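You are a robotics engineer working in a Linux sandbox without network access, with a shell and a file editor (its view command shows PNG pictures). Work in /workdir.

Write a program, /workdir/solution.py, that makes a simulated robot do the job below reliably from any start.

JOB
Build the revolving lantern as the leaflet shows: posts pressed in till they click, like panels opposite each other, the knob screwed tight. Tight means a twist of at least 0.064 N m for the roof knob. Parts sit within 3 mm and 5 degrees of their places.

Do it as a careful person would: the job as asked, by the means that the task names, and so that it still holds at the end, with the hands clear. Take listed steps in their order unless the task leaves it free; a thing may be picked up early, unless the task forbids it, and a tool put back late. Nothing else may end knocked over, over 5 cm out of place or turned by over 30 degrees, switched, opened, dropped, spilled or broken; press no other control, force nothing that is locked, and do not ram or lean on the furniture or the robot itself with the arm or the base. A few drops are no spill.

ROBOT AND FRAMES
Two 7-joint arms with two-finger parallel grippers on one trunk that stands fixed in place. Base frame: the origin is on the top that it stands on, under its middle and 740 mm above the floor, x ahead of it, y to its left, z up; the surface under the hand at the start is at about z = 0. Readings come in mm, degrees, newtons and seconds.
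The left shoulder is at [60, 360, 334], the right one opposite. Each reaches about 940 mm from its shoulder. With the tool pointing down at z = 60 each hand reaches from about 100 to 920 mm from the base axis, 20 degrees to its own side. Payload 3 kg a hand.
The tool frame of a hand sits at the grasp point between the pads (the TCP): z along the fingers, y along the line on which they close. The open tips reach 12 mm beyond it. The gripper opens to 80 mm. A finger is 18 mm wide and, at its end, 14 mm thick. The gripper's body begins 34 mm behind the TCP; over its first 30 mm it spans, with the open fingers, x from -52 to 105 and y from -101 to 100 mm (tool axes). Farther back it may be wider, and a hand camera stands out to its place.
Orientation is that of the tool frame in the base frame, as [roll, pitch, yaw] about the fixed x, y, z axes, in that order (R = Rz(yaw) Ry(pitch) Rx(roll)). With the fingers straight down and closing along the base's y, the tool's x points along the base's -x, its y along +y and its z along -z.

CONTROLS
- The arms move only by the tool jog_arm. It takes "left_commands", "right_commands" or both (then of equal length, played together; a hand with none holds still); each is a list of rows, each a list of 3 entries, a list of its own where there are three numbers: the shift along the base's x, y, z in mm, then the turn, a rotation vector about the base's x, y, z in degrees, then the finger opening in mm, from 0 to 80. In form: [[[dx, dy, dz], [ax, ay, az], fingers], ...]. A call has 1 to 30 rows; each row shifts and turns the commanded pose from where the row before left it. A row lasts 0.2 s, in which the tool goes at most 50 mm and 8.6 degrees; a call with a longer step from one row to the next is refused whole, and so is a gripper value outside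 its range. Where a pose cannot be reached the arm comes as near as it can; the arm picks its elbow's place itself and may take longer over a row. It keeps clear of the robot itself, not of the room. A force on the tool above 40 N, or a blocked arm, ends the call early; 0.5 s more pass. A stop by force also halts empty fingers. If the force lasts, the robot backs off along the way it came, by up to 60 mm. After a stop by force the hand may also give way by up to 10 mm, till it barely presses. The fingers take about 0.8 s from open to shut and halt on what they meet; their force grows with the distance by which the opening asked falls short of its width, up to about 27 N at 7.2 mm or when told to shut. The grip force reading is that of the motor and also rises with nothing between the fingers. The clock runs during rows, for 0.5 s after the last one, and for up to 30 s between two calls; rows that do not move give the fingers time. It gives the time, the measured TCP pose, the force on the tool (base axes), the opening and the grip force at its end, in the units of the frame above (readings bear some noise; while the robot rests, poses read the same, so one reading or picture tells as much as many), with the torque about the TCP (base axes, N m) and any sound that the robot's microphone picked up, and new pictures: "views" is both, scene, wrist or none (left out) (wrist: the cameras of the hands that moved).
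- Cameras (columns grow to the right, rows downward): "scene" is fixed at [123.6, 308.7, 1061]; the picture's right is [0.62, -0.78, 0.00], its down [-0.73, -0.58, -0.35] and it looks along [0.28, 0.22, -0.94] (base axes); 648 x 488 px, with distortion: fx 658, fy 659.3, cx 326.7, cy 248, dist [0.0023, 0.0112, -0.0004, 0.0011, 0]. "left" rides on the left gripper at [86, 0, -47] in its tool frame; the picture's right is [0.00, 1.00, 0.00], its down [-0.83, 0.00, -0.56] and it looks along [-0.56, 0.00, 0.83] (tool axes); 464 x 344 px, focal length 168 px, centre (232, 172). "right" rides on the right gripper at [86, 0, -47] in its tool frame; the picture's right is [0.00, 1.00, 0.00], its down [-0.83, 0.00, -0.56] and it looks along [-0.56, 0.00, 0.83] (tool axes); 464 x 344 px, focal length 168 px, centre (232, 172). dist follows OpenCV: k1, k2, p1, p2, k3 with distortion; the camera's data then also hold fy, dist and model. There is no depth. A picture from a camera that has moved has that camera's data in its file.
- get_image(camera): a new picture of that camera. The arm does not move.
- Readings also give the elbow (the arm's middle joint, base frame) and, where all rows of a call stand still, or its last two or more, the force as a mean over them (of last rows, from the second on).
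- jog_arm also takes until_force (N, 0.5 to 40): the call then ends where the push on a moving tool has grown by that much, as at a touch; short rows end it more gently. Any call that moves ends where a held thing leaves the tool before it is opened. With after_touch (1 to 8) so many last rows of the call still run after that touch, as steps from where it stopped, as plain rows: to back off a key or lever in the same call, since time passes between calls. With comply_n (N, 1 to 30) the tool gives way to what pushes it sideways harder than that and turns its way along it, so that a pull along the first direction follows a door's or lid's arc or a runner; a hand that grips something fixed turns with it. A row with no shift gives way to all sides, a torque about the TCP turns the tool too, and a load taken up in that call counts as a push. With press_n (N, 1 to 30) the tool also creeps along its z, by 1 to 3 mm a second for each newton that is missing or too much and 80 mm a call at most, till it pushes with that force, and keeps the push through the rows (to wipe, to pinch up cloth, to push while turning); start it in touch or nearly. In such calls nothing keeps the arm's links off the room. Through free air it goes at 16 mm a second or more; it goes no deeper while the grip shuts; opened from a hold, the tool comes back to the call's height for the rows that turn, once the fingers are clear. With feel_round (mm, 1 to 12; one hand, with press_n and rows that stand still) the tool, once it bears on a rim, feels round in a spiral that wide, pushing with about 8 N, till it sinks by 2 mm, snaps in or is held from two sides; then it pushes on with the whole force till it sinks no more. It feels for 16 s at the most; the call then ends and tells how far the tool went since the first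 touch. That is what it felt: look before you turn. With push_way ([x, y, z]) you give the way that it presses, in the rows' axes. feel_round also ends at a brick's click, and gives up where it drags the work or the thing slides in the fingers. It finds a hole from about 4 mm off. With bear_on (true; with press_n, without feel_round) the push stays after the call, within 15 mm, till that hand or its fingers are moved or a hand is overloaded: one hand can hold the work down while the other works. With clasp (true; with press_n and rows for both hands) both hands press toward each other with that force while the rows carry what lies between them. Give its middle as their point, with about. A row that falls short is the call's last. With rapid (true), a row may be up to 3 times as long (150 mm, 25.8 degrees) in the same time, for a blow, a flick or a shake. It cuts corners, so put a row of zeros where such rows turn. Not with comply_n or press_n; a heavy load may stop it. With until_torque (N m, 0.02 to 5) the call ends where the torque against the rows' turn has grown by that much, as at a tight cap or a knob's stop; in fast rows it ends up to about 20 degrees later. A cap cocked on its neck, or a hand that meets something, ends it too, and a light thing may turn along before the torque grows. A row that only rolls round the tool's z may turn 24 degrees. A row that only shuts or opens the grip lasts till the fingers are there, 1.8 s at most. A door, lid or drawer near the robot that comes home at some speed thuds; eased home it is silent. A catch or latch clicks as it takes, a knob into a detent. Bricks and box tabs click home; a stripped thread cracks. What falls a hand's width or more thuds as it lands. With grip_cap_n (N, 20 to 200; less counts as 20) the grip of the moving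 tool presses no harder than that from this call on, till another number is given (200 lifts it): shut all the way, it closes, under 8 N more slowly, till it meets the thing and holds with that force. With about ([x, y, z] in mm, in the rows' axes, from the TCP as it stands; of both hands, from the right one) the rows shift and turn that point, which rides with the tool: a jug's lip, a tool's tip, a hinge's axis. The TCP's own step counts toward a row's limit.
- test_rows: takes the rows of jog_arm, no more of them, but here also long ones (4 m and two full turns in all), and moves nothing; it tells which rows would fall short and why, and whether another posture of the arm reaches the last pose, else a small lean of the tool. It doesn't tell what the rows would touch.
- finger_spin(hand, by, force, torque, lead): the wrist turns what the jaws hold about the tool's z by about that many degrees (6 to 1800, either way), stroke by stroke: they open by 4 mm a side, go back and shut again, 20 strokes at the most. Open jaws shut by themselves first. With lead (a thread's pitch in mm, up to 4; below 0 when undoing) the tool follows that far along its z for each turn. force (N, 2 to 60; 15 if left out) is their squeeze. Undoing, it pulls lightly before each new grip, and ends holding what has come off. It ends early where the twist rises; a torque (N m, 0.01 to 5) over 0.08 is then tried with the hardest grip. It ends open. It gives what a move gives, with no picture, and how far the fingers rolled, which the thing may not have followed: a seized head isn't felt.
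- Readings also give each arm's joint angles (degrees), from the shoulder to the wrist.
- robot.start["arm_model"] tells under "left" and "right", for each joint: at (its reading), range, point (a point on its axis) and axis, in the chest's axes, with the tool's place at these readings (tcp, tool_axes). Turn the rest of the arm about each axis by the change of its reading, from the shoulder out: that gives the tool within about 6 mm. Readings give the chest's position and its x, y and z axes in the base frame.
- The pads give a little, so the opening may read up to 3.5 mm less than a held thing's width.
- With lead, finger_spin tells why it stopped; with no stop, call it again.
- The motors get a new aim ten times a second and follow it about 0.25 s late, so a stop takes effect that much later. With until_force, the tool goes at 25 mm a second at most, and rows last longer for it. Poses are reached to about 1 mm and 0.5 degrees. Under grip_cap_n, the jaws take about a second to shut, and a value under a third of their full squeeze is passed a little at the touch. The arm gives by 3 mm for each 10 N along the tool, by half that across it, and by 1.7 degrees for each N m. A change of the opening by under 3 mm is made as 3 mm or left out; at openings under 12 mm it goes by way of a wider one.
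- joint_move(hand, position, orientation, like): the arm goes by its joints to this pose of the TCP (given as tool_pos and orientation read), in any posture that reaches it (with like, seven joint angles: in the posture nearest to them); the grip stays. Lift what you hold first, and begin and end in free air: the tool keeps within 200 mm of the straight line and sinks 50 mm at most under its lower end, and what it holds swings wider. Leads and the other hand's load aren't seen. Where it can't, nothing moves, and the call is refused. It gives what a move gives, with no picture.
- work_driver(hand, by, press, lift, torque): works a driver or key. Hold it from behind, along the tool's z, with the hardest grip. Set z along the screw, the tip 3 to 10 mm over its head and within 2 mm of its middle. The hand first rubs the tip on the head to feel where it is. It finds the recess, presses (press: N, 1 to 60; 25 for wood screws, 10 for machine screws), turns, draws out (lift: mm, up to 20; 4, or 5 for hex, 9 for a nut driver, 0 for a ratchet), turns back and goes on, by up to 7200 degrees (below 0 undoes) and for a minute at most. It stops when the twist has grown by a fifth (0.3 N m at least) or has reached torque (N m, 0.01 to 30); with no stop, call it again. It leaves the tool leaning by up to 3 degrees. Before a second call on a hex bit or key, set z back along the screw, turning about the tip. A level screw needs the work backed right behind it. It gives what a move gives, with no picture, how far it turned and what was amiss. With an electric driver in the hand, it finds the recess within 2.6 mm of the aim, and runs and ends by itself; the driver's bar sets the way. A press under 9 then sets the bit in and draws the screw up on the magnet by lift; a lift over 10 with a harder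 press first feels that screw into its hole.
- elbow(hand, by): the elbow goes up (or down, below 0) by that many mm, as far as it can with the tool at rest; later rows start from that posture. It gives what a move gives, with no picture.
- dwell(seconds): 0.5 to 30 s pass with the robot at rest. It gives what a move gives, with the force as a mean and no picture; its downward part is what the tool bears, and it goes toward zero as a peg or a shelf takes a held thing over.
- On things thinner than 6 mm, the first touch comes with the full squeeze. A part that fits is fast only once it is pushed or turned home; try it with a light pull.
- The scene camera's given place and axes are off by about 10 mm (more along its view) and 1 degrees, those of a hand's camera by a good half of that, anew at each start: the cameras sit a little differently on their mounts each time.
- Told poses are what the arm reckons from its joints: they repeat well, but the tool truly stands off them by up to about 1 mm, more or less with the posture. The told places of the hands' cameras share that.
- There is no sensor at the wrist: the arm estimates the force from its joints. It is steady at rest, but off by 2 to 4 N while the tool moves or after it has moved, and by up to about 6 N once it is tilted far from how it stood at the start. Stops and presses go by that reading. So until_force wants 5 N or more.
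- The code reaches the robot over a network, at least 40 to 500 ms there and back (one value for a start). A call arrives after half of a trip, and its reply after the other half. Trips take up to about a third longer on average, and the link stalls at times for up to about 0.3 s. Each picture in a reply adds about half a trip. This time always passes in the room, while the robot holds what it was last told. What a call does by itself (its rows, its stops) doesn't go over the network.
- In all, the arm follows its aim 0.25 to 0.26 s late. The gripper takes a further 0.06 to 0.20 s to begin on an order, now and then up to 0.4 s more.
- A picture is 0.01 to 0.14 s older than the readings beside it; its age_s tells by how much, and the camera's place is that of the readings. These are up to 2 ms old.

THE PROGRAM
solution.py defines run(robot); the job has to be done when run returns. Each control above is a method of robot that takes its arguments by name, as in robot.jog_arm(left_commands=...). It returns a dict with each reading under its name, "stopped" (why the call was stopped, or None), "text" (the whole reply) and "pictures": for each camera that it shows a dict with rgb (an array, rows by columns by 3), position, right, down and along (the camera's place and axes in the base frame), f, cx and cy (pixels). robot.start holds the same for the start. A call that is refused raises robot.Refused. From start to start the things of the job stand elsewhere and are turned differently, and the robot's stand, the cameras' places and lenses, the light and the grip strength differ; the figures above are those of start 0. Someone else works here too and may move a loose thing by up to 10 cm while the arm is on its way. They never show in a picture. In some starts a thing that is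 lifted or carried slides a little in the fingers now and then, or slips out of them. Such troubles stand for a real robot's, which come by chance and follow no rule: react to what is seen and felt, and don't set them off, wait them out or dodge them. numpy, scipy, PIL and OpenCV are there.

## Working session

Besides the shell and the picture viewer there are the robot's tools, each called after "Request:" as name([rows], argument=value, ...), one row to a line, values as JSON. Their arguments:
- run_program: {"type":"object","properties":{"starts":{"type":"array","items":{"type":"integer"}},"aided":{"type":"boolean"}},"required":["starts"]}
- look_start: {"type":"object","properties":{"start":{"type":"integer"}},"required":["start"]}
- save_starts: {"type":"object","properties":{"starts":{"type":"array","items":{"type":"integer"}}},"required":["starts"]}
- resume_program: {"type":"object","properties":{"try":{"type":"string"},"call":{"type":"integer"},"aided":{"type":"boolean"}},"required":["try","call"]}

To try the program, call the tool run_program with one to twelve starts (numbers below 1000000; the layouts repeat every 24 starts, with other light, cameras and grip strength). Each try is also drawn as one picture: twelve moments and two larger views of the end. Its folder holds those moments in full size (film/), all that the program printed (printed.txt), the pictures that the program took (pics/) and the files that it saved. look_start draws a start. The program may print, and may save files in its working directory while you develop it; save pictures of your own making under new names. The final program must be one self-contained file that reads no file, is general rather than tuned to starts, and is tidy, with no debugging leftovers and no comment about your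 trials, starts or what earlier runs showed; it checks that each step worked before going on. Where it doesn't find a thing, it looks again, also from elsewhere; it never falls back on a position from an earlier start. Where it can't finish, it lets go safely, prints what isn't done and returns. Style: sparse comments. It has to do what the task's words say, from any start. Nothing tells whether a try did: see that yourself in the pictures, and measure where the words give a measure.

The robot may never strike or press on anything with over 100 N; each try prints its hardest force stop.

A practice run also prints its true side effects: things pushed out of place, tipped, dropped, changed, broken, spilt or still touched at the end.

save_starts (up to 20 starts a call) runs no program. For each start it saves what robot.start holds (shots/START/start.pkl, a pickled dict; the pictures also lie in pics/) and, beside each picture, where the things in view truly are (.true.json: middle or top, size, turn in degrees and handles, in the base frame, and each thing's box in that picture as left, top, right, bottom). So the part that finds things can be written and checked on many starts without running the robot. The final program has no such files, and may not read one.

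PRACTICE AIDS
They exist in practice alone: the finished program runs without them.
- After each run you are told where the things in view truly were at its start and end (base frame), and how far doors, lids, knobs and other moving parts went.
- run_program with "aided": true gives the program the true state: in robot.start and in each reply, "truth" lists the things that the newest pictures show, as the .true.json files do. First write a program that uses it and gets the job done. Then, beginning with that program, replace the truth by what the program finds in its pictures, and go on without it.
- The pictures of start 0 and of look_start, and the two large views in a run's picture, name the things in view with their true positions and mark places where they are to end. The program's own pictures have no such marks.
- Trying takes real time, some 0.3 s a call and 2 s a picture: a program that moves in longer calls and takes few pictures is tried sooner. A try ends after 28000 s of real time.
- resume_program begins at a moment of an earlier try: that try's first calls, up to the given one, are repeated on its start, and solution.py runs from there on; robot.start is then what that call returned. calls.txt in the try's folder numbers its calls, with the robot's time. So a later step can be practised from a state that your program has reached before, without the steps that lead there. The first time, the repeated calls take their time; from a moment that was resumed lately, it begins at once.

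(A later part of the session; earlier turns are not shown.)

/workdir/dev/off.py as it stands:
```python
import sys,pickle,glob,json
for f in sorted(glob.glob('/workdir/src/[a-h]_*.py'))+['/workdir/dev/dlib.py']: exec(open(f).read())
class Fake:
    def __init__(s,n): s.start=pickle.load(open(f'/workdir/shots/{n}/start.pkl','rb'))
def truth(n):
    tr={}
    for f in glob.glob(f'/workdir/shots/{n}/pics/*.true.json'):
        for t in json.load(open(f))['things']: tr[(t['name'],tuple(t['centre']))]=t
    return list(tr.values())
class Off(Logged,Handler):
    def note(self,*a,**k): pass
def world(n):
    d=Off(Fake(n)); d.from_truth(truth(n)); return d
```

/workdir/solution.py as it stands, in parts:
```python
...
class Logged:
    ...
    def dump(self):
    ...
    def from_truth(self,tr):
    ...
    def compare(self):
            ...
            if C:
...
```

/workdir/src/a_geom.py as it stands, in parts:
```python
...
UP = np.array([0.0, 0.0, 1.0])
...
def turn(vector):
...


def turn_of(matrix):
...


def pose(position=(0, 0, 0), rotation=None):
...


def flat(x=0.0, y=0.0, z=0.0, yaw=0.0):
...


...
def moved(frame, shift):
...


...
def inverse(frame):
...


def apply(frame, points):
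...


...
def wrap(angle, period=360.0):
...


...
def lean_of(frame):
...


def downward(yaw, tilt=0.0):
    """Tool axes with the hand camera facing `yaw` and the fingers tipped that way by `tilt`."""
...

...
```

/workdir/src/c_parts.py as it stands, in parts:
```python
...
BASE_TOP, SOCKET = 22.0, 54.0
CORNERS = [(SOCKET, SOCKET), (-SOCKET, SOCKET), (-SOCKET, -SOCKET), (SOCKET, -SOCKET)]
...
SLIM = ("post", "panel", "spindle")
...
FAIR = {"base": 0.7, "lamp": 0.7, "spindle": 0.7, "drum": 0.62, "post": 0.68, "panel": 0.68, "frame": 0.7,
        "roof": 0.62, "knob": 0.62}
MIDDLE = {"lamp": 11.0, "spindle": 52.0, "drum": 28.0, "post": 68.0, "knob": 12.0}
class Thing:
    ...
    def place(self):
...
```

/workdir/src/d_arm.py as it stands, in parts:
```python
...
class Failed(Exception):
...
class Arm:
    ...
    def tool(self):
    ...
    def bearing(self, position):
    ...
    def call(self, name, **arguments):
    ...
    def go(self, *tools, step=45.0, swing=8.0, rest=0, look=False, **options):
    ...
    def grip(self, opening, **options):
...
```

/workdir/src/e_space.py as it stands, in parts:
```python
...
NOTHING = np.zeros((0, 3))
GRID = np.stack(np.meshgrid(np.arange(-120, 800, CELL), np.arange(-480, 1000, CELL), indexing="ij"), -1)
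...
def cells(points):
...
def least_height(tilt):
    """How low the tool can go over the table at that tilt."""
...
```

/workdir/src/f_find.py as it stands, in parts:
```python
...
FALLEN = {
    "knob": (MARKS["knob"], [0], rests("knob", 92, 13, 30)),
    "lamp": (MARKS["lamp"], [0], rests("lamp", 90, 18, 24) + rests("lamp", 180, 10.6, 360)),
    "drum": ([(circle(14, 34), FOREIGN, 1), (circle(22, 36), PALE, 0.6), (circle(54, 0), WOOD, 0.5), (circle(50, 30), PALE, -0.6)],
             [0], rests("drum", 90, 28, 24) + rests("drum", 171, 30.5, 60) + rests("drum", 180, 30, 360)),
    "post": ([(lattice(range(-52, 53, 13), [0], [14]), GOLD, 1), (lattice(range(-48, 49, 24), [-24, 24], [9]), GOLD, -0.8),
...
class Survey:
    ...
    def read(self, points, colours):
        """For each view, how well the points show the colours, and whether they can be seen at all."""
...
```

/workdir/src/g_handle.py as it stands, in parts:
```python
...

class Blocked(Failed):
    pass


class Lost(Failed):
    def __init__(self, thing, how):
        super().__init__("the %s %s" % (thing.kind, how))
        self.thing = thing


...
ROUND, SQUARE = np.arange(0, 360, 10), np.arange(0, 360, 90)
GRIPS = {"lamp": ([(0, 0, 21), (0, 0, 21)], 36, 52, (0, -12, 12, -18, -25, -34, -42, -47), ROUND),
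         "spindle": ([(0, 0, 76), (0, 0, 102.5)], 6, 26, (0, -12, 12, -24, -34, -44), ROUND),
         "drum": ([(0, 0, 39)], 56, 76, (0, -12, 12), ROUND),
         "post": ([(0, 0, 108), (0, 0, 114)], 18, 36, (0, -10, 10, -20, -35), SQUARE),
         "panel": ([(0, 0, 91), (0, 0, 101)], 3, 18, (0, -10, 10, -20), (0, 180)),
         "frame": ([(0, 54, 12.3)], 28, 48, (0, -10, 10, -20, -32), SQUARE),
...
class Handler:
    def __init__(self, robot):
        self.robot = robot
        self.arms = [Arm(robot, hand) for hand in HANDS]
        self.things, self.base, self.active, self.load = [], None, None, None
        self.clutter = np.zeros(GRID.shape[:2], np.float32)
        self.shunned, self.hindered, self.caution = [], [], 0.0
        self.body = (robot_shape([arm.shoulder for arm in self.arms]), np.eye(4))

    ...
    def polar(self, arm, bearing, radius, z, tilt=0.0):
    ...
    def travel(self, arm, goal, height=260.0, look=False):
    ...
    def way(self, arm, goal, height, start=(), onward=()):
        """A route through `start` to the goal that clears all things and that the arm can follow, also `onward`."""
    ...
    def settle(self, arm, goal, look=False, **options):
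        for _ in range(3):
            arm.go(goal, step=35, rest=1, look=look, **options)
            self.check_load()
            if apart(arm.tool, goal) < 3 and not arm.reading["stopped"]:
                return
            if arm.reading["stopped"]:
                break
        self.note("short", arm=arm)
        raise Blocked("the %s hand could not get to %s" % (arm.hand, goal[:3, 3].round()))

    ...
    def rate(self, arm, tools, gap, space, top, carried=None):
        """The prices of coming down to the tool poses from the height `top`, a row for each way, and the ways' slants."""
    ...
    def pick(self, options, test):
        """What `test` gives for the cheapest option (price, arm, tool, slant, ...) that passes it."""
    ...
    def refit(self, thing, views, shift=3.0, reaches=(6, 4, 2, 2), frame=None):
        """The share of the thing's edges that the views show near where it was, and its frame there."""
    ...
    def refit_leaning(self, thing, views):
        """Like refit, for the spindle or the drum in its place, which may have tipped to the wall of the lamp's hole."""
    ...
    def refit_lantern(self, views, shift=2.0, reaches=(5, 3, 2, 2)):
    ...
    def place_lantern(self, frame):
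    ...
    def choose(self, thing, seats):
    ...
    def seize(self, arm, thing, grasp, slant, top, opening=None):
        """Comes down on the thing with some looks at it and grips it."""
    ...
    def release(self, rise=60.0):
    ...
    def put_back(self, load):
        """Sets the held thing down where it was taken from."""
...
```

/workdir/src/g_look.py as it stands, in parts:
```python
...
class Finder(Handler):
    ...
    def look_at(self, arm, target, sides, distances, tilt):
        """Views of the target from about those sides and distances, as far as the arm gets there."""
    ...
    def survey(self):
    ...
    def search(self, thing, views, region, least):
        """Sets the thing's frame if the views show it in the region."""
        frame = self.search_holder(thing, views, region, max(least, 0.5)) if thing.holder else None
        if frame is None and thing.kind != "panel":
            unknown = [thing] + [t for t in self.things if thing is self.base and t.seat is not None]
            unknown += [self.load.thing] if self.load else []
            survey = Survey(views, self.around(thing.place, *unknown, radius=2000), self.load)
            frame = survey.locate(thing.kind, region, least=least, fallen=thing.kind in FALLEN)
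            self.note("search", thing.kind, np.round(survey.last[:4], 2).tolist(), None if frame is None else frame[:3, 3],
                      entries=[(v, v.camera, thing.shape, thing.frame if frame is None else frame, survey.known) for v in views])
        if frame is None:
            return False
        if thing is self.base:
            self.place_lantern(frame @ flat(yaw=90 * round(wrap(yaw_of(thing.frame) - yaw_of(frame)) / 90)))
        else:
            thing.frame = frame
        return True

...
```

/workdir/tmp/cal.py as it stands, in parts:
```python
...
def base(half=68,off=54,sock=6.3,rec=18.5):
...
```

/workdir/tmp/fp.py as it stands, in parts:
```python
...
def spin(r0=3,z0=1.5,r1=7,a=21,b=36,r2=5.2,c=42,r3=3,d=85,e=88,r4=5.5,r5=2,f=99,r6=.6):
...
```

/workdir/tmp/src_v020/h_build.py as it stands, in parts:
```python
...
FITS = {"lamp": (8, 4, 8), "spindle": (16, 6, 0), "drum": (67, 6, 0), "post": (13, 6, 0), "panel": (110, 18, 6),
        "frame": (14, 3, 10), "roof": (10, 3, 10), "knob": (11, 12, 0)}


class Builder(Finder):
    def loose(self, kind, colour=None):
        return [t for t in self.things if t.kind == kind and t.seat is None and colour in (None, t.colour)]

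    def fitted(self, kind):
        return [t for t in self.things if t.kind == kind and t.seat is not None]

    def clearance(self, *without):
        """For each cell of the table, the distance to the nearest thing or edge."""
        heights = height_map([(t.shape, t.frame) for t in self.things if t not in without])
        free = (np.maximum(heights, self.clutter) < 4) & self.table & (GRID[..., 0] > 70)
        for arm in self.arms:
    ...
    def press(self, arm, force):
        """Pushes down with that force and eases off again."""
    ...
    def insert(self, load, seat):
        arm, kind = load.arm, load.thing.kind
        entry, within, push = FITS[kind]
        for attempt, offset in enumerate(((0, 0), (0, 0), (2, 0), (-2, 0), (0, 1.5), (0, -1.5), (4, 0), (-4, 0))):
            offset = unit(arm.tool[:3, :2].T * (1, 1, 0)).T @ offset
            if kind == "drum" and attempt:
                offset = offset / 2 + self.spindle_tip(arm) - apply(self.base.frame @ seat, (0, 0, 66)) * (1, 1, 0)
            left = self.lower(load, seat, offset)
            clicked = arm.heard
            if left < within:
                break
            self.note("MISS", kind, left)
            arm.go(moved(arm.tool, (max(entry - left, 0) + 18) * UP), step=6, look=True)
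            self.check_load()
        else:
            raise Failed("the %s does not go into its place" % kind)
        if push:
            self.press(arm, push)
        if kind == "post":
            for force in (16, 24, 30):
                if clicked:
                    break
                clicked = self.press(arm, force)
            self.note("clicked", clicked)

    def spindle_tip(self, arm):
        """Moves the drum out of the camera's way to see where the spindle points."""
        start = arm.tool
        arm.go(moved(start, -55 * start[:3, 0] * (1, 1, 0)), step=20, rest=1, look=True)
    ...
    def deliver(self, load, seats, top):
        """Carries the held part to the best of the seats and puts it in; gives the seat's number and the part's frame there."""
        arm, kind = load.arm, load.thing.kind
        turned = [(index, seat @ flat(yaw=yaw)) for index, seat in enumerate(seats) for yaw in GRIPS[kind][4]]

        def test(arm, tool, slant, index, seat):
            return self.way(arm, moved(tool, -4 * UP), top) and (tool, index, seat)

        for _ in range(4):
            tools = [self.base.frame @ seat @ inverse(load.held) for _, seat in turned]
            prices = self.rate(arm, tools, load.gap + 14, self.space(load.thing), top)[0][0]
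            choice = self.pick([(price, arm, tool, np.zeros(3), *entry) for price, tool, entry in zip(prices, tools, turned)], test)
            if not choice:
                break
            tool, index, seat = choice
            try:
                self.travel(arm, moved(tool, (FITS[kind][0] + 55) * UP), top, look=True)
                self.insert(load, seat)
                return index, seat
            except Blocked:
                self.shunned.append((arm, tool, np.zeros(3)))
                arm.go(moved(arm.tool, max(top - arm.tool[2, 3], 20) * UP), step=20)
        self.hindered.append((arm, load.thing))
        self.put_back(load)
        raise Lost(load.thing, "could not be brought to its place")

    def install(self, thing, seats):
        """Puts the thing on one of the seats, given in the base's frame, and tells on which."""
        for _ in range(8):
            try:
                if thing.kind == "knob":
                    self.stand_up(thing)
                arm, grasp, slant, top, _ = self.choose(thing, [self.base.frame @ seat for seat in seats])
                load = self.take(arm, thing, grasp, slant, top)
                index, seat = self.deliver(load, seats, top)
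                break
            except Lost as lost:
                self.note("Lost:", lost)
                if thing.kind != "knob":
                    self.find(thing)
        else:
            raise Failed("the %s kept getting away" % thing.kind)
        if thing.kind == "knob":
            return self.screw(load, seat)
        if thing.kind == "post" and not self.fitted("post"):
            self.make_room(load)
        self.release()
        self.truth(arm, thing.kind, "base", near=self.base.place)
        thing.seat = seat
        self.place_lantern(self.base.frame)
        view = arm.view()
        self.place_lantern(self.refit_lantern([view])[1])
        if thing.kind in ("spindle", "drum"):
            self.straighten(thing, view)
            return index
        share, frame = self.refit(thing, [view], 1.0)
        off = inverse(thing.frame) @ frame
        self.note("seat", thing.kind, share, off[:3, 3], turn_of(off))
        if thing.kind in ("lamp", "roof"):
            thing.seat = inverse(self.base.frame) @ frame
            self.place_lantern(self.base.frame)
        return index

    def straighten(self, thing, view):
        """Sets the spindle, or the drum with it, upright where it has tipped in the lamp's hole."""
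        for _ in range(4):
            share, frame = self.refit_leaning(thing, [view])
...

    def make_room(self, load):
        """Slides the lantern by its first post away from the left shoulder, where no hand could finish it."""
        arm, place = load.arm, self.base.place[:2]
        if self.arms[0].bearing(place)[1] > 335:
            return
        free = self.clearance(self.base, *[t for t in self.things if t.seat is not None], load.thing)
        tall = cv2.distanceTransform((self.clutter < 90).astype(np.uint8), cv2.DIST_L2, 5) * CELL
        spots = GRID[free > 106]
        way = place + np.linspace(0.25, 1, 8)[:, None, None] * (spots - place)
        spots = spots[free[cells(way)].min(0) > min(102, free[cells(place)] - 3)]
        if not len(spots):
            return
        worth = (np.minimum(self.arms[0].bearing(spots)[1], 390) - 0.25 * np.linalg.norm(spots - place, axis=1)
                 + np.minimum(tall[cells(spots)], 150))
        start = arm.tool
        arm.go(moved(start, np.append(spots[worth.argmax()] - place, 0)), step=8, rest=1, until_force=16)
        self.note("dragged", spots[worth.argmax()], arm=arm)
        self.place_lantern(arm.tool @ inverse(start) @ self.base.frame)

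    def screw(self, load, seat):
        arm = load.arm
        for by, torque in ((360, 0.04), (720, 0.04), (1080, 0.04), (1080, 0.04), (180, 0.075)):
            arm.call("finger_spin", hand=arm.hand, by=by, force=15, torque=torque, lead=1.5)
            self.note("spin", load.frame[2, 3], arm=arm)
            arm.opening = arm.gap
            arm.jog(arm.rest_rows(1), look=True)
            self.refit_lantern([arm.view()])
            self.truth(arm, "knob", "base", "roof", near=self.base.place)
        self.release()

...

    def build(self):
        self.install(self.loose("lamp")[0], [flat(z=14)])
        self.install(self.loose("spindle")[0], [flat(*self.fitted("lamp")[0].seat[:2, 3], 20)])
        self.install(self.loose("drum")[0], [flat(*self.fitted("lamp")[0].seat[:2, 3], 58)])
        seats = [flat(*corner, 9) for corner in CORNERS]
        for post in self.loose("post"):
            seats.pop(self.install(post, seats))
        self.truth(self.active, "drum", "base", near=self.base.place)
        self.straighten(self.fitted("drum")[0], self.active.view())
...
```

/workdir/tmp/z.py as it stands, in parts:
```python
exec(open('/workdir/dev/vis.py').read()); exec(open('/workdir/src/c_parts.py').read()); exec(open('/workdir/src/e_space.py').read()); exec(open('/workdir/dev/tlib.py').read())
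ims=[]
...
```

```bash
cd /workdir && python3 - <<'E'
def sub(f,a,b,n=1):
    s=open(f).read(); assert s.count(a)>=1,(f,a); open(f,'w').write(s.replace(a,b) if n==0 else s.replace(a,b,n))
A,B,C,D,Es,F,G,L,H=['src/'+x for x in ('a_geom.py','b_vision.py','c_parts.py','d_arm.py','e_space.py','f_find.py','g_handle.py','g_look.py','h_build.py')]
sub(H,'"knob": (11, 12, 0)}','"knob": (11, 9, 0)}')
sub(H,'''            raise Failed("the %s does not go into its place" % kind)''','''            raise Blocked("the %s does not go into its place" % kind)''')
sub(H,'''            self.note("clicked", clicked)
''','''            self.note("clicked", clicked)
            if not clicked and load.thing not in self.pressed:
                self.pressed.append(load.thing)
                raise Blocked("the post has not clicked")
''') if False else None
s=open(H).read()
a=s.index('    def install(self'); b=s.index('    def make_room')
s=s[:a]+'''    def install(self, thing, seats):
        """Puts the thing on one of the seats, given in the base's frame, and tells on which."""
        for attempt in range(8):
            try:
                if attempt or thing.fallen:
                    self.find(thing)
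                if thing.kind not in SLIM:
                    self.stand_up(thing)
                arm, grasp, slant, top, _ = self.choose(thing, [self.base.frame @ seat for seat in seats])
                load = self.take(arm, thing, grasp, slant, top)
                index, seat = self.deliver(load, seats, top)
                if thing.kind == "post" and not self.fitted("post"):
                    self.make_room(load)
                if thing.kind == "knob":
                    self.screw(load, seat)
                else:
                    self.release()
                self.truth(arm, thing.kind, "base", near=self.base.place)
                self.confirm(arm, thing, seat)
                return index
            except Setback as setback:
                self.note("Setback:", setback)
                self.back_off()
        raise Failed("the %s could not be fitted" % thing.kind)

    def confirm(self, arm, thing, seat):
        """Counts the part as fitted if the camera shows it in its seat, if need be from other sides."""
        left, views = thing.frame, [arm.view()]
        for again in (False, True):
            if again:
                arm.opening = 80.0
                views = self.look_at(arm, apply(left, (0, 0, 20)), (-50, 70), (200, 240, 280), -12) or views
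            thing.seat, thing.frame = seat, self.base.frame @ seat
            share, frame = self.refit_lantern(views)
            self.place_lantern(frame if share > 0.55 else self.base.frame)
            leaning = thing.kind in ("spindle", "drum")
            share, frame = self.refit_leaning(thing, views) if leaning else self.refit(thing, views, 1.0)
            off = inverse(thing.frame) @ frame
            self.note("seat", thing.kind, share, off[:3, 3], turn_of(off))
            if share > FAIR[thing.kind] - 0.05 and (leaning or np.linalg.norm(off[:3, 3]) < 3 and lean_of(off) < 4):
                if thing.kind in ("lamp", "roof"):
                    thing.seat = inverse(self.base.frame) @ frame
                    self.place_lantern(self.base.frame)
                thing.holder, thing.grip = None, "tip" if thing.kind == "drum" else thing.kind
                return
        thing.seat, thing.frame = None, left
        raise Lost(thing, "does not sit right")

    def straighten(self, thing):
        """Sets the spindle, or the drum with it, upright where it has tipped in the lamp's hole."""
        views = [self.active.view()]
        for _ in range(6):
            upright = self.base.frame @ thing.seat
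            share, frame = self.refit_leaning(thing, views)
            self.truth(self.active, thing.kind, "base", near=self.base.place)
            try:
                if share < FAIR[thing.kind] - 0.05:
                    self.active.opening = 80.0
                    views = self.look_at(self.active, apply(upright, (0, 0, 55)), (-30, 60), (170, 200, 240), -26) or views
                elif lean_of(frame) < 2:
                    return
                else:
                    thing.frame = frame
                    arm, grasp, slant, top, _ = self.choose(thing, [upright])
                    load = self.seize(arm, thing, grasp, slant, top)
                    arm.go(upright @ inverse(load.held), step=2, swing=1, rest=2)
                    self.release()
                    views = [arm.view()]
            except Setback as setback:
                self.note("Setback:", setback)
                self.back_off()
                views = [self.active.view()]
            share, frame = self.refit_lantern(views)
            self.place_lantern(frame if share > 0.55 else self.base.frame)
        self.doubts.append("the %s may not stand upright" % thing.kind)

'''+s[b:]
a=s.index('    def screw(self'); b=s.index('    def build(')
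s=s[:a]+'''    def spin(self, arm, by, torque):
        """Turns the knob along its thread; gives how far, and whether it stopped at that torque."""
        reading = arm.call("finger_spin", hand=arm.hand, by=by, force=15, torque=torque, lead=np.sign(by) * LEAD)
        arm.opening = float(GRIPS["knob"][2])
        self.note("spin", arm=arm)
        return abs(reading["fingers rolled"]), "torque" in (reading["stopped"] or "")

    def screw(self, load, seat):
        """Runs the knob down until it is seen on the roof and a second, harder try turns it no further."""
        arm, knob, self.load = load.arm, load.thing, None
        for _ in range(8):
            stopped = self.spin(arm, 1800, TIGHT * 1.5)[1]
            turned, tight = self.spin(arm, 60, TIGHT * 2) if stopped else (0, False)
            view, home = arm.view(), self.base.frame @ seat
            share, knob.frame = max((self.refit(knob, [view], 1.5, (3, 2, 2), moved(home, z * UP)) for z in range(0, 8)),
                                    key=lambda entry: entry[0])
            self.note("knob", share, knob.place - home[:3, 3])
            self.truth(arm, "knob", near=self.base.place)
            if share < FAIR["knob"] - 0.2 or tight and turned < 20:
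                break
        cocked = tight and share > FAIR["knob"] and knob.place[2] - home[2, 3] > 3.5
        if cocked:
            self.spin(arm, -1800, TIGHT * 3)
        arm.grip(GRIPS["knob"][2])
        arm.go(moved(arm.tool, 50 * UP), step=15, look=True)
        if cocked or not tight:
            raise Lost(knob, "is not tight on the roof")

    def turnings(self, thing):
        """Plans to take a fallen thing and set it down in the open, turned towards upright if the hand can tip that far."""
        space, free = self.space(thing), self.clearance(thing)
        middle, points = apply(thing.frame, (0, 0, MIDDLE[thing.kind])), thing.points(thing.frame)
        inverted = lean_of(thing.frame) > 135
        heading = np.degrees(np.arctan2(thing.frame[1, 2], thing.frame[0, 2]))
        wanted = 78 if inverted or thing.kind == "drum" else 62
        tips = [(first, second) for first in (-34, -40, -46) for second in (22, 29, 36) if abs(second - first - wanted) < 8]
        ways = [(yaw, *tip) for yaw in range(0, 360 if inverted else 1, 20) for tip in tips]
        ways += [(180, second, first) for first, second in tips]
        ways += [(yaw, tilt, tilt) for yaw in range(0, 360, 18) for tilt in (0, -24, -36, -46)]
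        grasps = []
        for yaw, first, _ in ways:
            axes = downward(heading + yaw, first)
            crosswise = thing.kind == "knob" and 30 <= yaw % 180 <= 150
            centre = middle + 5 * crosswise * thing.frame[:3, 2]
            centre = centre + min(((points - centre) @ axes[:, 2]).min() + 30, 0) * axes[:, 2]
            grasps.append(pose((*centre[:2], max(centre[2], least_height(first))), axes))
        widths = np.array([2 * np.abs((points - grasp[:3, 3]) @ grasp[:3, 1]).max() for grasp in grasps])
        opening, plans = min(np.median(widths) + 20, 80), []
        for arm in self.arms:
            radius = arm.bearing(GRID)[1]
            worth = np.minimum(free, 150) - 0.3 * np.abs(radius - 480) - 0.5 * np.maximum(300 - self.arms[0].bearing(GRID)[1], 0)
            spot = GRID.reshape(-1, 2)[np.where(free > 50, worth, -1e4).argmax()]
            take, slants = self.rate(arm, grasps, opening, space, 190, NOTHING)
            for k in np.flatnonzero((take.min(0) < 40) & (widths < 66)):
                yaw, first, second = ways[k]
                tools = [pose((*spot, 0), downward(facing, second)) for facing in range(0, 360, 30)]
                low = 0.5 - apply(tools[0] @ inverse(grasps[k]), points)[:, 2].min()
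                tools = [moved(tool, UP * max(low, least_height(second))) for tool in tools]
                give = self.rate(arm, tools, opening, space, 190)[0][0]
                extra = 0.3 * abs(abs(first - second) - wanted) + 0.5 * max(least_height(second) - low, 0)
                if first == second:
                    extra = 12 + (abs(wrap(yaw, 90)) / 6 + 2 * (abs(wrap(yaw, 180)) > 45)) * (not inverted)
                goals = [tools[j] for j in np.argsort(give)[:3] if give[j] < 56]
                plans += [(take[row, k] + give.min() + extra, arm, grasps[k], slants[row, k], 190, goals) for row in range(len(take))]
        return plans

    def stand_up(self, thing):
        for _ in range(7):
            if not thing.fallen:
                return
            plan = self.pick(self.turnings(thing), self.feasible)
            if plan is None:
                break
            arm, grasp, slant, top, goal = plan
            width = 2 * np.abs(thing.points(inverse(grasp) @ thing.frame)[:, 1]).max()
            self.note("== stand", 180 - lean_of(goal), goal[:3, 3], width)
            self.take(arm, thing, grasp, slant, top, min(width + 19, 80))
            self.travel(arm, moved(goal, 25 * UP), top)
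            arm.go(moved(goal, -UP), step=6, until_force=6)
            self.note("set", arm=arm)
            self.release()
            self.find(thing)
        raise Failed("the %s could not be stood up" % thing.kind)

    def build(self):
        self.install(self.loose("lamp")[0], [flat(z=14)])
        axis = flat(*self.fitted("lamp")[0].seat[:2, 3])
        spindle, drum = self.loose("spindle")[0], self.loose("drum")[0]
        self.install(spindle, [axis @ flat(z=20)])
        self.straighten(spindle)
        self.install(drum, [axis @ flat(z=58)])
        seats = [flat(*corner, 9) for corner in CORNERS]
        for post in self.loose("post"):
            seats.pop(self.install(post, seats))
        self.straighten(drum)
        sides = [flat(yaw=yaw) @ flat(0, SOCKET, BASE_TOP) for yaw in SQUARE]
        first, second = self.loose("panel", "red")
        index = self.install(first, sides)
        self.install(second, [sides[index - 2]])
        sides = [sides[index - 1], sides[index - 3]]
        for panel in self.loose("panel", "yellow"):
            sides.pop(self.install(panel, sides))
        self.install(self.loose("frame")[0], [flat(z=132)])
        self.straighten(drum)
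        self.install(self.loose("roof")[0], [flat(z=136)])
        self.install(self.loose("knob")[0], [self.fitted("roof")[0].seat @ flat(z=61)])
'''
open(H,'w').write(s)
sub(H,'''

class Builder(Finder):
''','''LEAD, TIGHT = 1.0, 0.064


class Builder(Finder):
''')
sub(H,'''        if kind == "post":
            for force in (16, 24, 30):
                if clicked:
                    break
                clicked = self.press(arm, force)
            self.note("clicked", clicked)
''','''        if kind == "post" and not (clicked or any(self.press(arm, force) for force in (16, 24, 30, 30))):
            self.doubts.append("a post was not heard to click")
''')
sub(H,'''        for _ in range(4):
            tools = [self.base.frame''','''        for _ in range(3):
            tools = [self.base.frame''')
sub(H,'''            except Blocked:
''','''            except Blocked as setback:
                self.note("Blocked:", setback)
''')
sub(G,'''class Blocked(Failed):
    pass


class Lost(Failed):
    def __init__(self, thing, how):
        super().__init__("the %s %s" % (thing.kind, how))
        self.thing = thing
''','''class Setback(Failed):
    """Something went wrong that another try may mend."""


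class Blocked(Setback):
    pass


class Lost(Setback):
    def __init__(self, thing, how):
        super().__init__("the %s %s" % (thing.kind, how))
''')
sub(G,'self.shunned, self.hindered, self.caution = [], [], 0.0','self.shunned, self.hindered, self.doubts, self.caution = [], [], [], 0.0')
s=open(G).read()
s+='''
    def back_off(self):
        """Sets down what is held, in its old place if that can be done, and lifts the hand clear."""
        arm = self.active
        try:
            if self.load:
                self.put_back(self.load)
        except Failed:
            if self.load:
                arm.go(moved(arm.tool, (15 - arm.tool[2, 3]) * UP), step=8, until_force=6)
                self.release()
        arm.go(moved(arm.tool, max(240 - arm.tool[2, 3], 1) * UP), step=25, until_force=15)
'''
open(G,'w').write(s)
sub(L,'''        if frame is None and thing.kind != "panel":
''','''        if frame is None and thing.place[2] > 3 and not thing.fallen:
            share, frame = self.refit(thing, views)
            frame = frame if share > FAIR[thing.kind] else None
        if frame is None and thing.kind != "panel":
''')
E
cat > dev/e14.py <<'E'
class Dev(Logged,Builder):
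    DROPS={}
    def take(self,arm,thing,grasp,slant,top,opening=None):
        load=super().take(arm,thing,grasp,slant,top,opening)
        if self.DROPS.get(thing.kind):
            how=self.DROPS[thing.kind].pop(0)
            if how:
                side,tilt,down=how
                free=self.clearance(thing); d=np.linalg.norm(GRID-thing.place[:2],axis=2)
                spot=GRID.reshape(-1,2)[np.where(free>side,-d,-1e4).argmax()] if side else arm.tool[:2,3]
                t=pose((*spot,arm.tool[2,3]),turn(tilt*arm.tool[:3,1])@arm.tool[:3,:3])
                arm.go(t,moved(t,-down*UP),step=25)
                arm.grip(min(arm.gap+25,80)); arm.call('dwell',seconds=1.0)
                self.note('FORCED DROP',thing.kind,arm=arm)
                self.load=None; thing.frame=flat(*load.frame[:2,3]); raise Lost(thing,'dropped on purpose')
        return load
    def find(self,thing,least=0.55):
        try: super().find(thing,least)
        finally:
            self.truth(self.active,thing.kind,near=thing.place)
            self.note('found',thing.kind,apply(thing.frame,(0,0,{'lamp':12,'spindle':52,'drum':29,'post':68.5,'knob':18}.get(thing.kind,0))),lean_of(thing.frame))
def run(robot):
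    d=Dev(robot)
    d.DROPS={'lamp':[(60,-45,60)],'spindle':[(60,-15,60)],'drum':[(60,-30,40)],'post':[(70,-10,60),(0,-8,0)]}
    try: d.survey(); d.compare(); d.build()
    except Exception: d.note('EXC',traceback.format_exc()[-900:])
    d.note('doubts',d.doubts); d.dump()
E
cat > mk <<'E'
#!/bin/bash
cat src/[a-h]_*.py dev/dlib.py dev/$1.py > solution.py && python3 -m pyflakes solution.py 2>/dev/null | head; python3 -m py_compile solution.py
E
chmod +x mk; ./mk e14; python3 tmp/c1.py && cat > tmp/t1.py <<'E'
import sys,time; sys.path.insert(0,'/workdir/dev')
from off import *
class O(Logged,Builder):
    def note(s,*a,**k): pass
d=O(Fake(int(sys.argv[1]))); d.from_truth(truth(int(sys.argv[1]))); d.active=d.arms[0]
t0=time.time(); sp=d.space(); print('space',time.time()-t0)
for a in d.arms: a.reaches=lambda tools:True
t0=time.time(); r=d.way(d.arms[1],d.polar(d.arms[1],70,800,190),200); print('way',time.time()-t0,[x[:3,3].round() for x in r])
free=d.clearance(); spot=GRID.reshape(-1,2)[np.where(free>70,-np.linalg.norm(GRID-(330,200),axis=2),-1e4).argmax()]; print(spot)
for kind in ('post','spindle','lamp','drum','knob'):
    th=d.loose(kind)[0]; old=th.frame
    for rest in (FALLEN[kind][2][0],flat(yaw=90)@FALLEN[kind][2][0],FALLEN[kind][2][-1]):
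        th.frame=flat(*spot)@rest; t0=time.time()
        P=d.plan(th,[d.base.frame@flat(*c,9) for c in CORNERS] if kind=='post' else [d.base.frame@flat(z=20)]) if kind in SLIM else d.turnings(th)
        P.sort(key=lambda p:p[0]); p=P[0] if P else None
        print(kind,'%.0f'%lean_of(th.frame),len(P),p and ('%.1f'%p[0],p[1].hand,'%.0f'%(180-lean_of(p[2])),p[2][2,3].round(1),['%.0f %.0f'%(180-lean_of(g),g[2,3]) for g in p[5][:1]]),'%.1fs'%(time.time()-t0))
    th.frame=old
E
python3 tmp/t1.py 3;python3 tmp/t1.py 6
```

```text
space 0.05640053749084473
way 0.06991362571716309 [array([604.,  93., 243.]), array([494., 257., 222.]), array([334., 392., 200.]), array([334., 392., 190.])]
[376. -68.]
post 90 0 None 0.2s
post 90 0 None 0.2s
post 90 0 None 0.2s
spindle 92 0 None 0.3s
spindle 92 0 None 0.3s
spindle 92 0 None 0.2s
lamp 90 276 ('14.2', 'left', '24', np.float64(18.0), ['24 18']) 2.6s
lamp 90 276 ('12.2', 'left', '24', np.float64(18.0), ['24 18']) 2.7s
lamp 180 348 ('4.1', 'left', '46', np.float64(16.1), ['29 22']) 3.3s
drum 90 156 ('0.6', 'left', '40', np.float64(31.9), ['36 38']) 1.7s
drum 90 144 ('0.9', 'right', '40', np.float64(31.9), ['36 38']) 1.5s
drum 180 940 ('0.6', 'left', '40', np.float64(37.1), ['36 40']) 8.8s
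knob 92 232 ('14.0', 'left', '24', np.float64(15.6), ['24 16']) 2.3s
knob 92 208 ('12.2', 'left', '24', np.float64(15.6), ['24 16']) 2.1s
knob 92 208 ('14.0', 'left', '24', np.float64(15.6), ['24 16']) 2.2s
space 0.060335397720336914
way 0.07491707801818848 [array([556., -64., 308.]), array([499., 171., 254.]), array([333., 392., 200.]), array([333., 392., 190.])]
[364. 344.]
post 90 0 None 0.2s
post 90 0 None 0.2s
post 90 0 None 0.1s
spindle 92 0 None 0.3s
spindle 92 0 None 0.2s
spindle 92 0 None 0.3s
lamp 90 12 ('21.5', 'right', '0', np.float64(18.0), ['0 18']) 0.4s
lamp 90 12 ('19.5', 'right', '0', np.float64(18.0), ['0 18']) 0.4s
lamp 180 12 ('13.5', 'right', '0', np.float64(13.0), ['0 14']) 0.4s
drum 90 0 None 0.3s
drum 90 0 None 0.3s
drum 180 16 ('13.5', 'right', '0', np.float64(30.0), ['0 31']) 0.4s
knob 92 12 ('21.5', 'right', '0', np.float64(13.0), ['0 13']) 0.3s
knob 92 12 ('19.5', 'right', '0', np.float64(13.0), ['0 13']) 0.4s
knob 92 8 ('17.5', 'right', '0', np.float64(13.0), ['0 13']) 0.3s
```

```bash
cd /workdir && cat > tmp/t2.py <<'E'
import sys,time; sys.path.insert(0,'/workdir/dev')
from off import *
class O(Logged,Builder):
    def note(s,*a,**k): pass
for n in map(int,sys.argv[1:]):
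  d=O(Fake(n)); d.from_truth(truth(n)); d.active=d.arms[0]
  free=d.clearance(); out=[]
  for arm in d.arms:
    radius = arm.bearing(GRID)[1]
    worth = np.minimum(free, 150) - 0.3 * np.abs(radius - 480) - 0.5 * np.maximum(300 - d.arms[0].bearing(GRID)[1], 0)
    spot = GRID.reshape(-1, 2)[np.where(free > 50, worth, -1e4).argmax()]
    sp=d.space()
    p=d.rate(arm,[pose((*spot,16),downward(h,-45)) for h in range(0,360,30)],36,sp,190)[0][0]
    out.append('%s %s free %.0f: %s'%(arm.hand[0],spot,free[cells(spot)],' '.join('%.0f'%min(x,99) for x in p)))
  th=d.loose('post')[0]; sp=d.space(th); g=pose((-7,0,112),downward(0,45))
  for arm in d.arms:
    p=d.rate(arm,[d.base.frame@flat(*c,9)@flat(yaw=y)@g for c in CORNERS for y in SQUARE],30,sp,280)[0][0].reshape(4,4).min(1)
    q=d.rate(arm,[d.base.frame@flat(z=20)@flat(yaw=y)@pose((-10,0,74),downward(0,45)) for y in ROUND],20,sp,250)[0][0].min()
    out.append('%s post %s spindle %.0f'%(arm.hand[0],p.round(),q))
  print(n,' | '.join(out))
E
python3 tmp/t2.py $(seq 0 23)
```

```text
0 l [252. -80.] free 184: 1 1 1 99 99 6 3 1 2 1 1 1 | r [ 532. -448.] free 168: 1 1 1 1 2 99 99 3 1 1 1 1 | l post [0. 0. 1. 1.] spindle 0 | r post [0. 0. 0. 0.] spindle 0
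1 l [ 160. -108.] free 89: 7 1 99 99 99 99 99 5 99 99 99 7 | r [ 540. -372.] free 160: 1 1 5 1 1 4 99 99 1 1 1 1 | l post [0. 0. 0. 0.] spindle 0 | r post [0. 0. 0. 0.] spindle 0
2 l [ 364. -260.] free 151: 1 1 1 99 6 1 3 99 4 99 99 99 | r [ 540. -360.] free 160: 1 1 1 1 1 4 99 99 1 1 1 1 | l post [0. 0. 0. 0.] spindle 0 | r post [1. 2. 0. 0.] spindle 0
3 l [ 440. -152.] free 152: 1 1 1 2 99 3 1 1 1 1 99 4 | r [ 500. -168.] free 165: 1 1 20 1 1 1 99 99 3 1 1 1 | l post [0. 0. 0. 0.] spindle 0 | r post [0. 0. 0. 0.] spindle 0
4 l [ 304. -328.] free 149: 99 1 1 99 4 99 99 99 99 99 99 99 | r [ 540. -360.] free 160: 1 1 1 1 1 4 99 99 1 1 1 1 | l post [0. 0. 0. 0.] spindle 0 | r post [0. 1. 0. 0.] spindle 0
5 l [420.  28.] free 136: 5 1 1 2 99 99 2 1 1 1 1 1 | r [ 540. -360.] free 160: 1 1 1 1 1 4 99 99 1 1 1 1 | l post [0. 0. 0. 0.] spindle 0 | r post [1. 0. 0. 0.] spindle 0
6 l [ 300. -296.] free 151: 1 1 1 99 99 5 99 99 99 99 99 99 | r [ 536. -420.] free 164: 1 1 1 1 1 99 99 3 1 1 1 1 | l post [0. 0. 0. 0.] spindle 0 | r post [0. 0. 0. 1.] spindle 0
7 l [ 244. -176.] free 150: 1 1 1 99 99 2 3 99 99 3 1 1 | r [ 532. -448.] free 168: 1 1 1 1 2 99 99 3 1 1 1 1 | l post [0. 0. 1. 5.] spindle 0 | r post [0. 0. 0. 0.] spindle 0
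8 l [ 220. -116.] free 150: 1 1 2 99 99 99 3 99 99 3 1 1 | r [ 540. -372.] free 160: 1 1 1 1 1 4 99 99 1 1 1 1 | l post [1. 0. 0. 1.] spindle 0 | r post [0. 0. 0. 0.] spindle 0
9 l [ 296. -264.] free 150: 1 1 1 99 99 2 99 99 99 99 99 99 | r [ 540. -360.] free 160: 1 1 1 1 1 4 99 99 1 1 1 1 | l post [0. 0. 0. 0.] spindle 0 | r post [0. 0. 1. 0.] spindle 0
10 l [ 320. -272.] free 152: 1 1 1 99 99 1 99 99 6 99 99 99 | r [ 540. -360.] free 160: 1 1 1 1 1 4 99 99 1 1 1 1 | l post [0. 0. 0. 0.] spindle 0 | r post [1. 0. 0. 0.] spindle 0
11 l [ 292. -260.] free 149: 1 1 1 99 99 2 99 99 99 99 99 20 | r [ 540. -360.] free 160: 1 1 1 1 1 4 99 99 1 1 1 1 | l post [0. 0. 0. 0.] spindle 0 | r post [0. 0. 0. 0.] spindle 0
12 l [252. -80.] free 184: 1 1 1 99 99 6 3 1 2 1 1 1 | r [ 540. -360.] free 160: 1 1 1 1 1 4 99 99 1 1 1 1 | l post [2. 1. 1. 1.] spindle 1 | r post [0. 0. 0. 0.] spindle 0
13 l [ 344. -284.] free 151: 1 1 1 99 6 1 99 99 99 99 99 99 | r [ 540. -360.] free 160: 1 1 1 1 1 4 99 99 1 1 1 1 | l post [0. 0. 0. 0.] spindle 0 | r post [0. 1. 1. 0.] spindle 1
14 l [252. -80.] free 168: 1 1 1 99 99 6 3 1 2 1 1 1 | r [ 540. -360.] free 160: 1 1 1 1 1 4 99 99 1 1 1 1 | l post [1. 0. 3. 2.] spindle 1 | r post [0. 0. 0. 0.] spindle 0
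15 l [260. -76.] free 160: 1 1 2 99 99 5 3 1 1 1 1 1 | r [ 540. -360.] free 160: 1 1 1 1 1 4 99 99 1 1 1 1 | l post [0. 2. 1. 0.] spindle 1 | r post [0. 0. 0. 0.] spindle 0
16 l [ 276. -232.] free 151: 1 1 1 99 99 2 99 99 99 2 15 1 | r [ 540. -360.] free 160: 1 1 1 1 1 4 99 99 1 1 1 1 | l post [0. 0. 0. 0.] spindle 0 | r post [0. 0. 0. 0.] spindle 0
17 l [ 388. -272.] free 150: 99 1 1 99 5 1 1 1 99 99 99 99 | r [ 532. -272.] free 168: 1 1 2 1 1 3 99 99 2 1 1 1 | l post [0. 0. 0. 0.] spindle 0 | r post [1. 0. 0. 0.] spindle 0
18 l [424. -68.] free 107: 99 2 1 2 99 99 3 99 99 1 7 2 | r [ 532. -448.] free 168: 1 1 1 1 2 99 99 3 1 1 1 1 | l post [0. 0. 0. 0.] spindle 0 | r post [0. 2. 0. 0.] spindle 0
19 l [232. -88.] free 164: 1 1 2 99 99 99 5 1 99 1 1 1 | r [ 532. -272.] free 168: 1 1 1 1 1 3 99 99 2 1 1 1 | l post [4. 1. 0. 1.] spindle 1 | r post [1. 0. 0. 0.] spindle 0
20 l [ 184. -104.] free 116: 1 1 2 99 99 99 99 4 99 99 1 1 | r [ 540. -360.] free 160: 1 1 1 1 1 4 99 99 1 1 1 1 | l post [0. 0. 0. 0.] spindle 0 | r post [0. 1. 0. 0.] spindle 0
21 l [ 328. -300.] free 152: 2 1 1 99 99 2 99 99 99 99 99 99 | r [ 540. -360.] free 160: 1 1 3 1 1 4 99 99 1 1 1 1 | l post [0. 0. 0. 0.] spindle 0 | r post [1. 1. 1. 1.] spindle 0
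22 l [ 388. -324.] free 150: 99 1 1 99 5 1 4 3 99 99 99 99 | r [ 532. -448.] free 168: 1 1 1 1 2 99 99 3 1 1 1 1 | l post [ 0.  0. 99.  0.] spindle 0 | r post [0. 0. 4. 1.] spindle 1
23 l [352. -32.] free 86: 99 99 7 3 99 99 1 7 99 99 99 2 | r [ 540. -364.] free 152: 1 1 25 5 2 4 99 99 1 1 1 1 | l post [0. 0. 0. 0.] spindle 0 | r post [1. 1. 1. 1.] spindle 0
```

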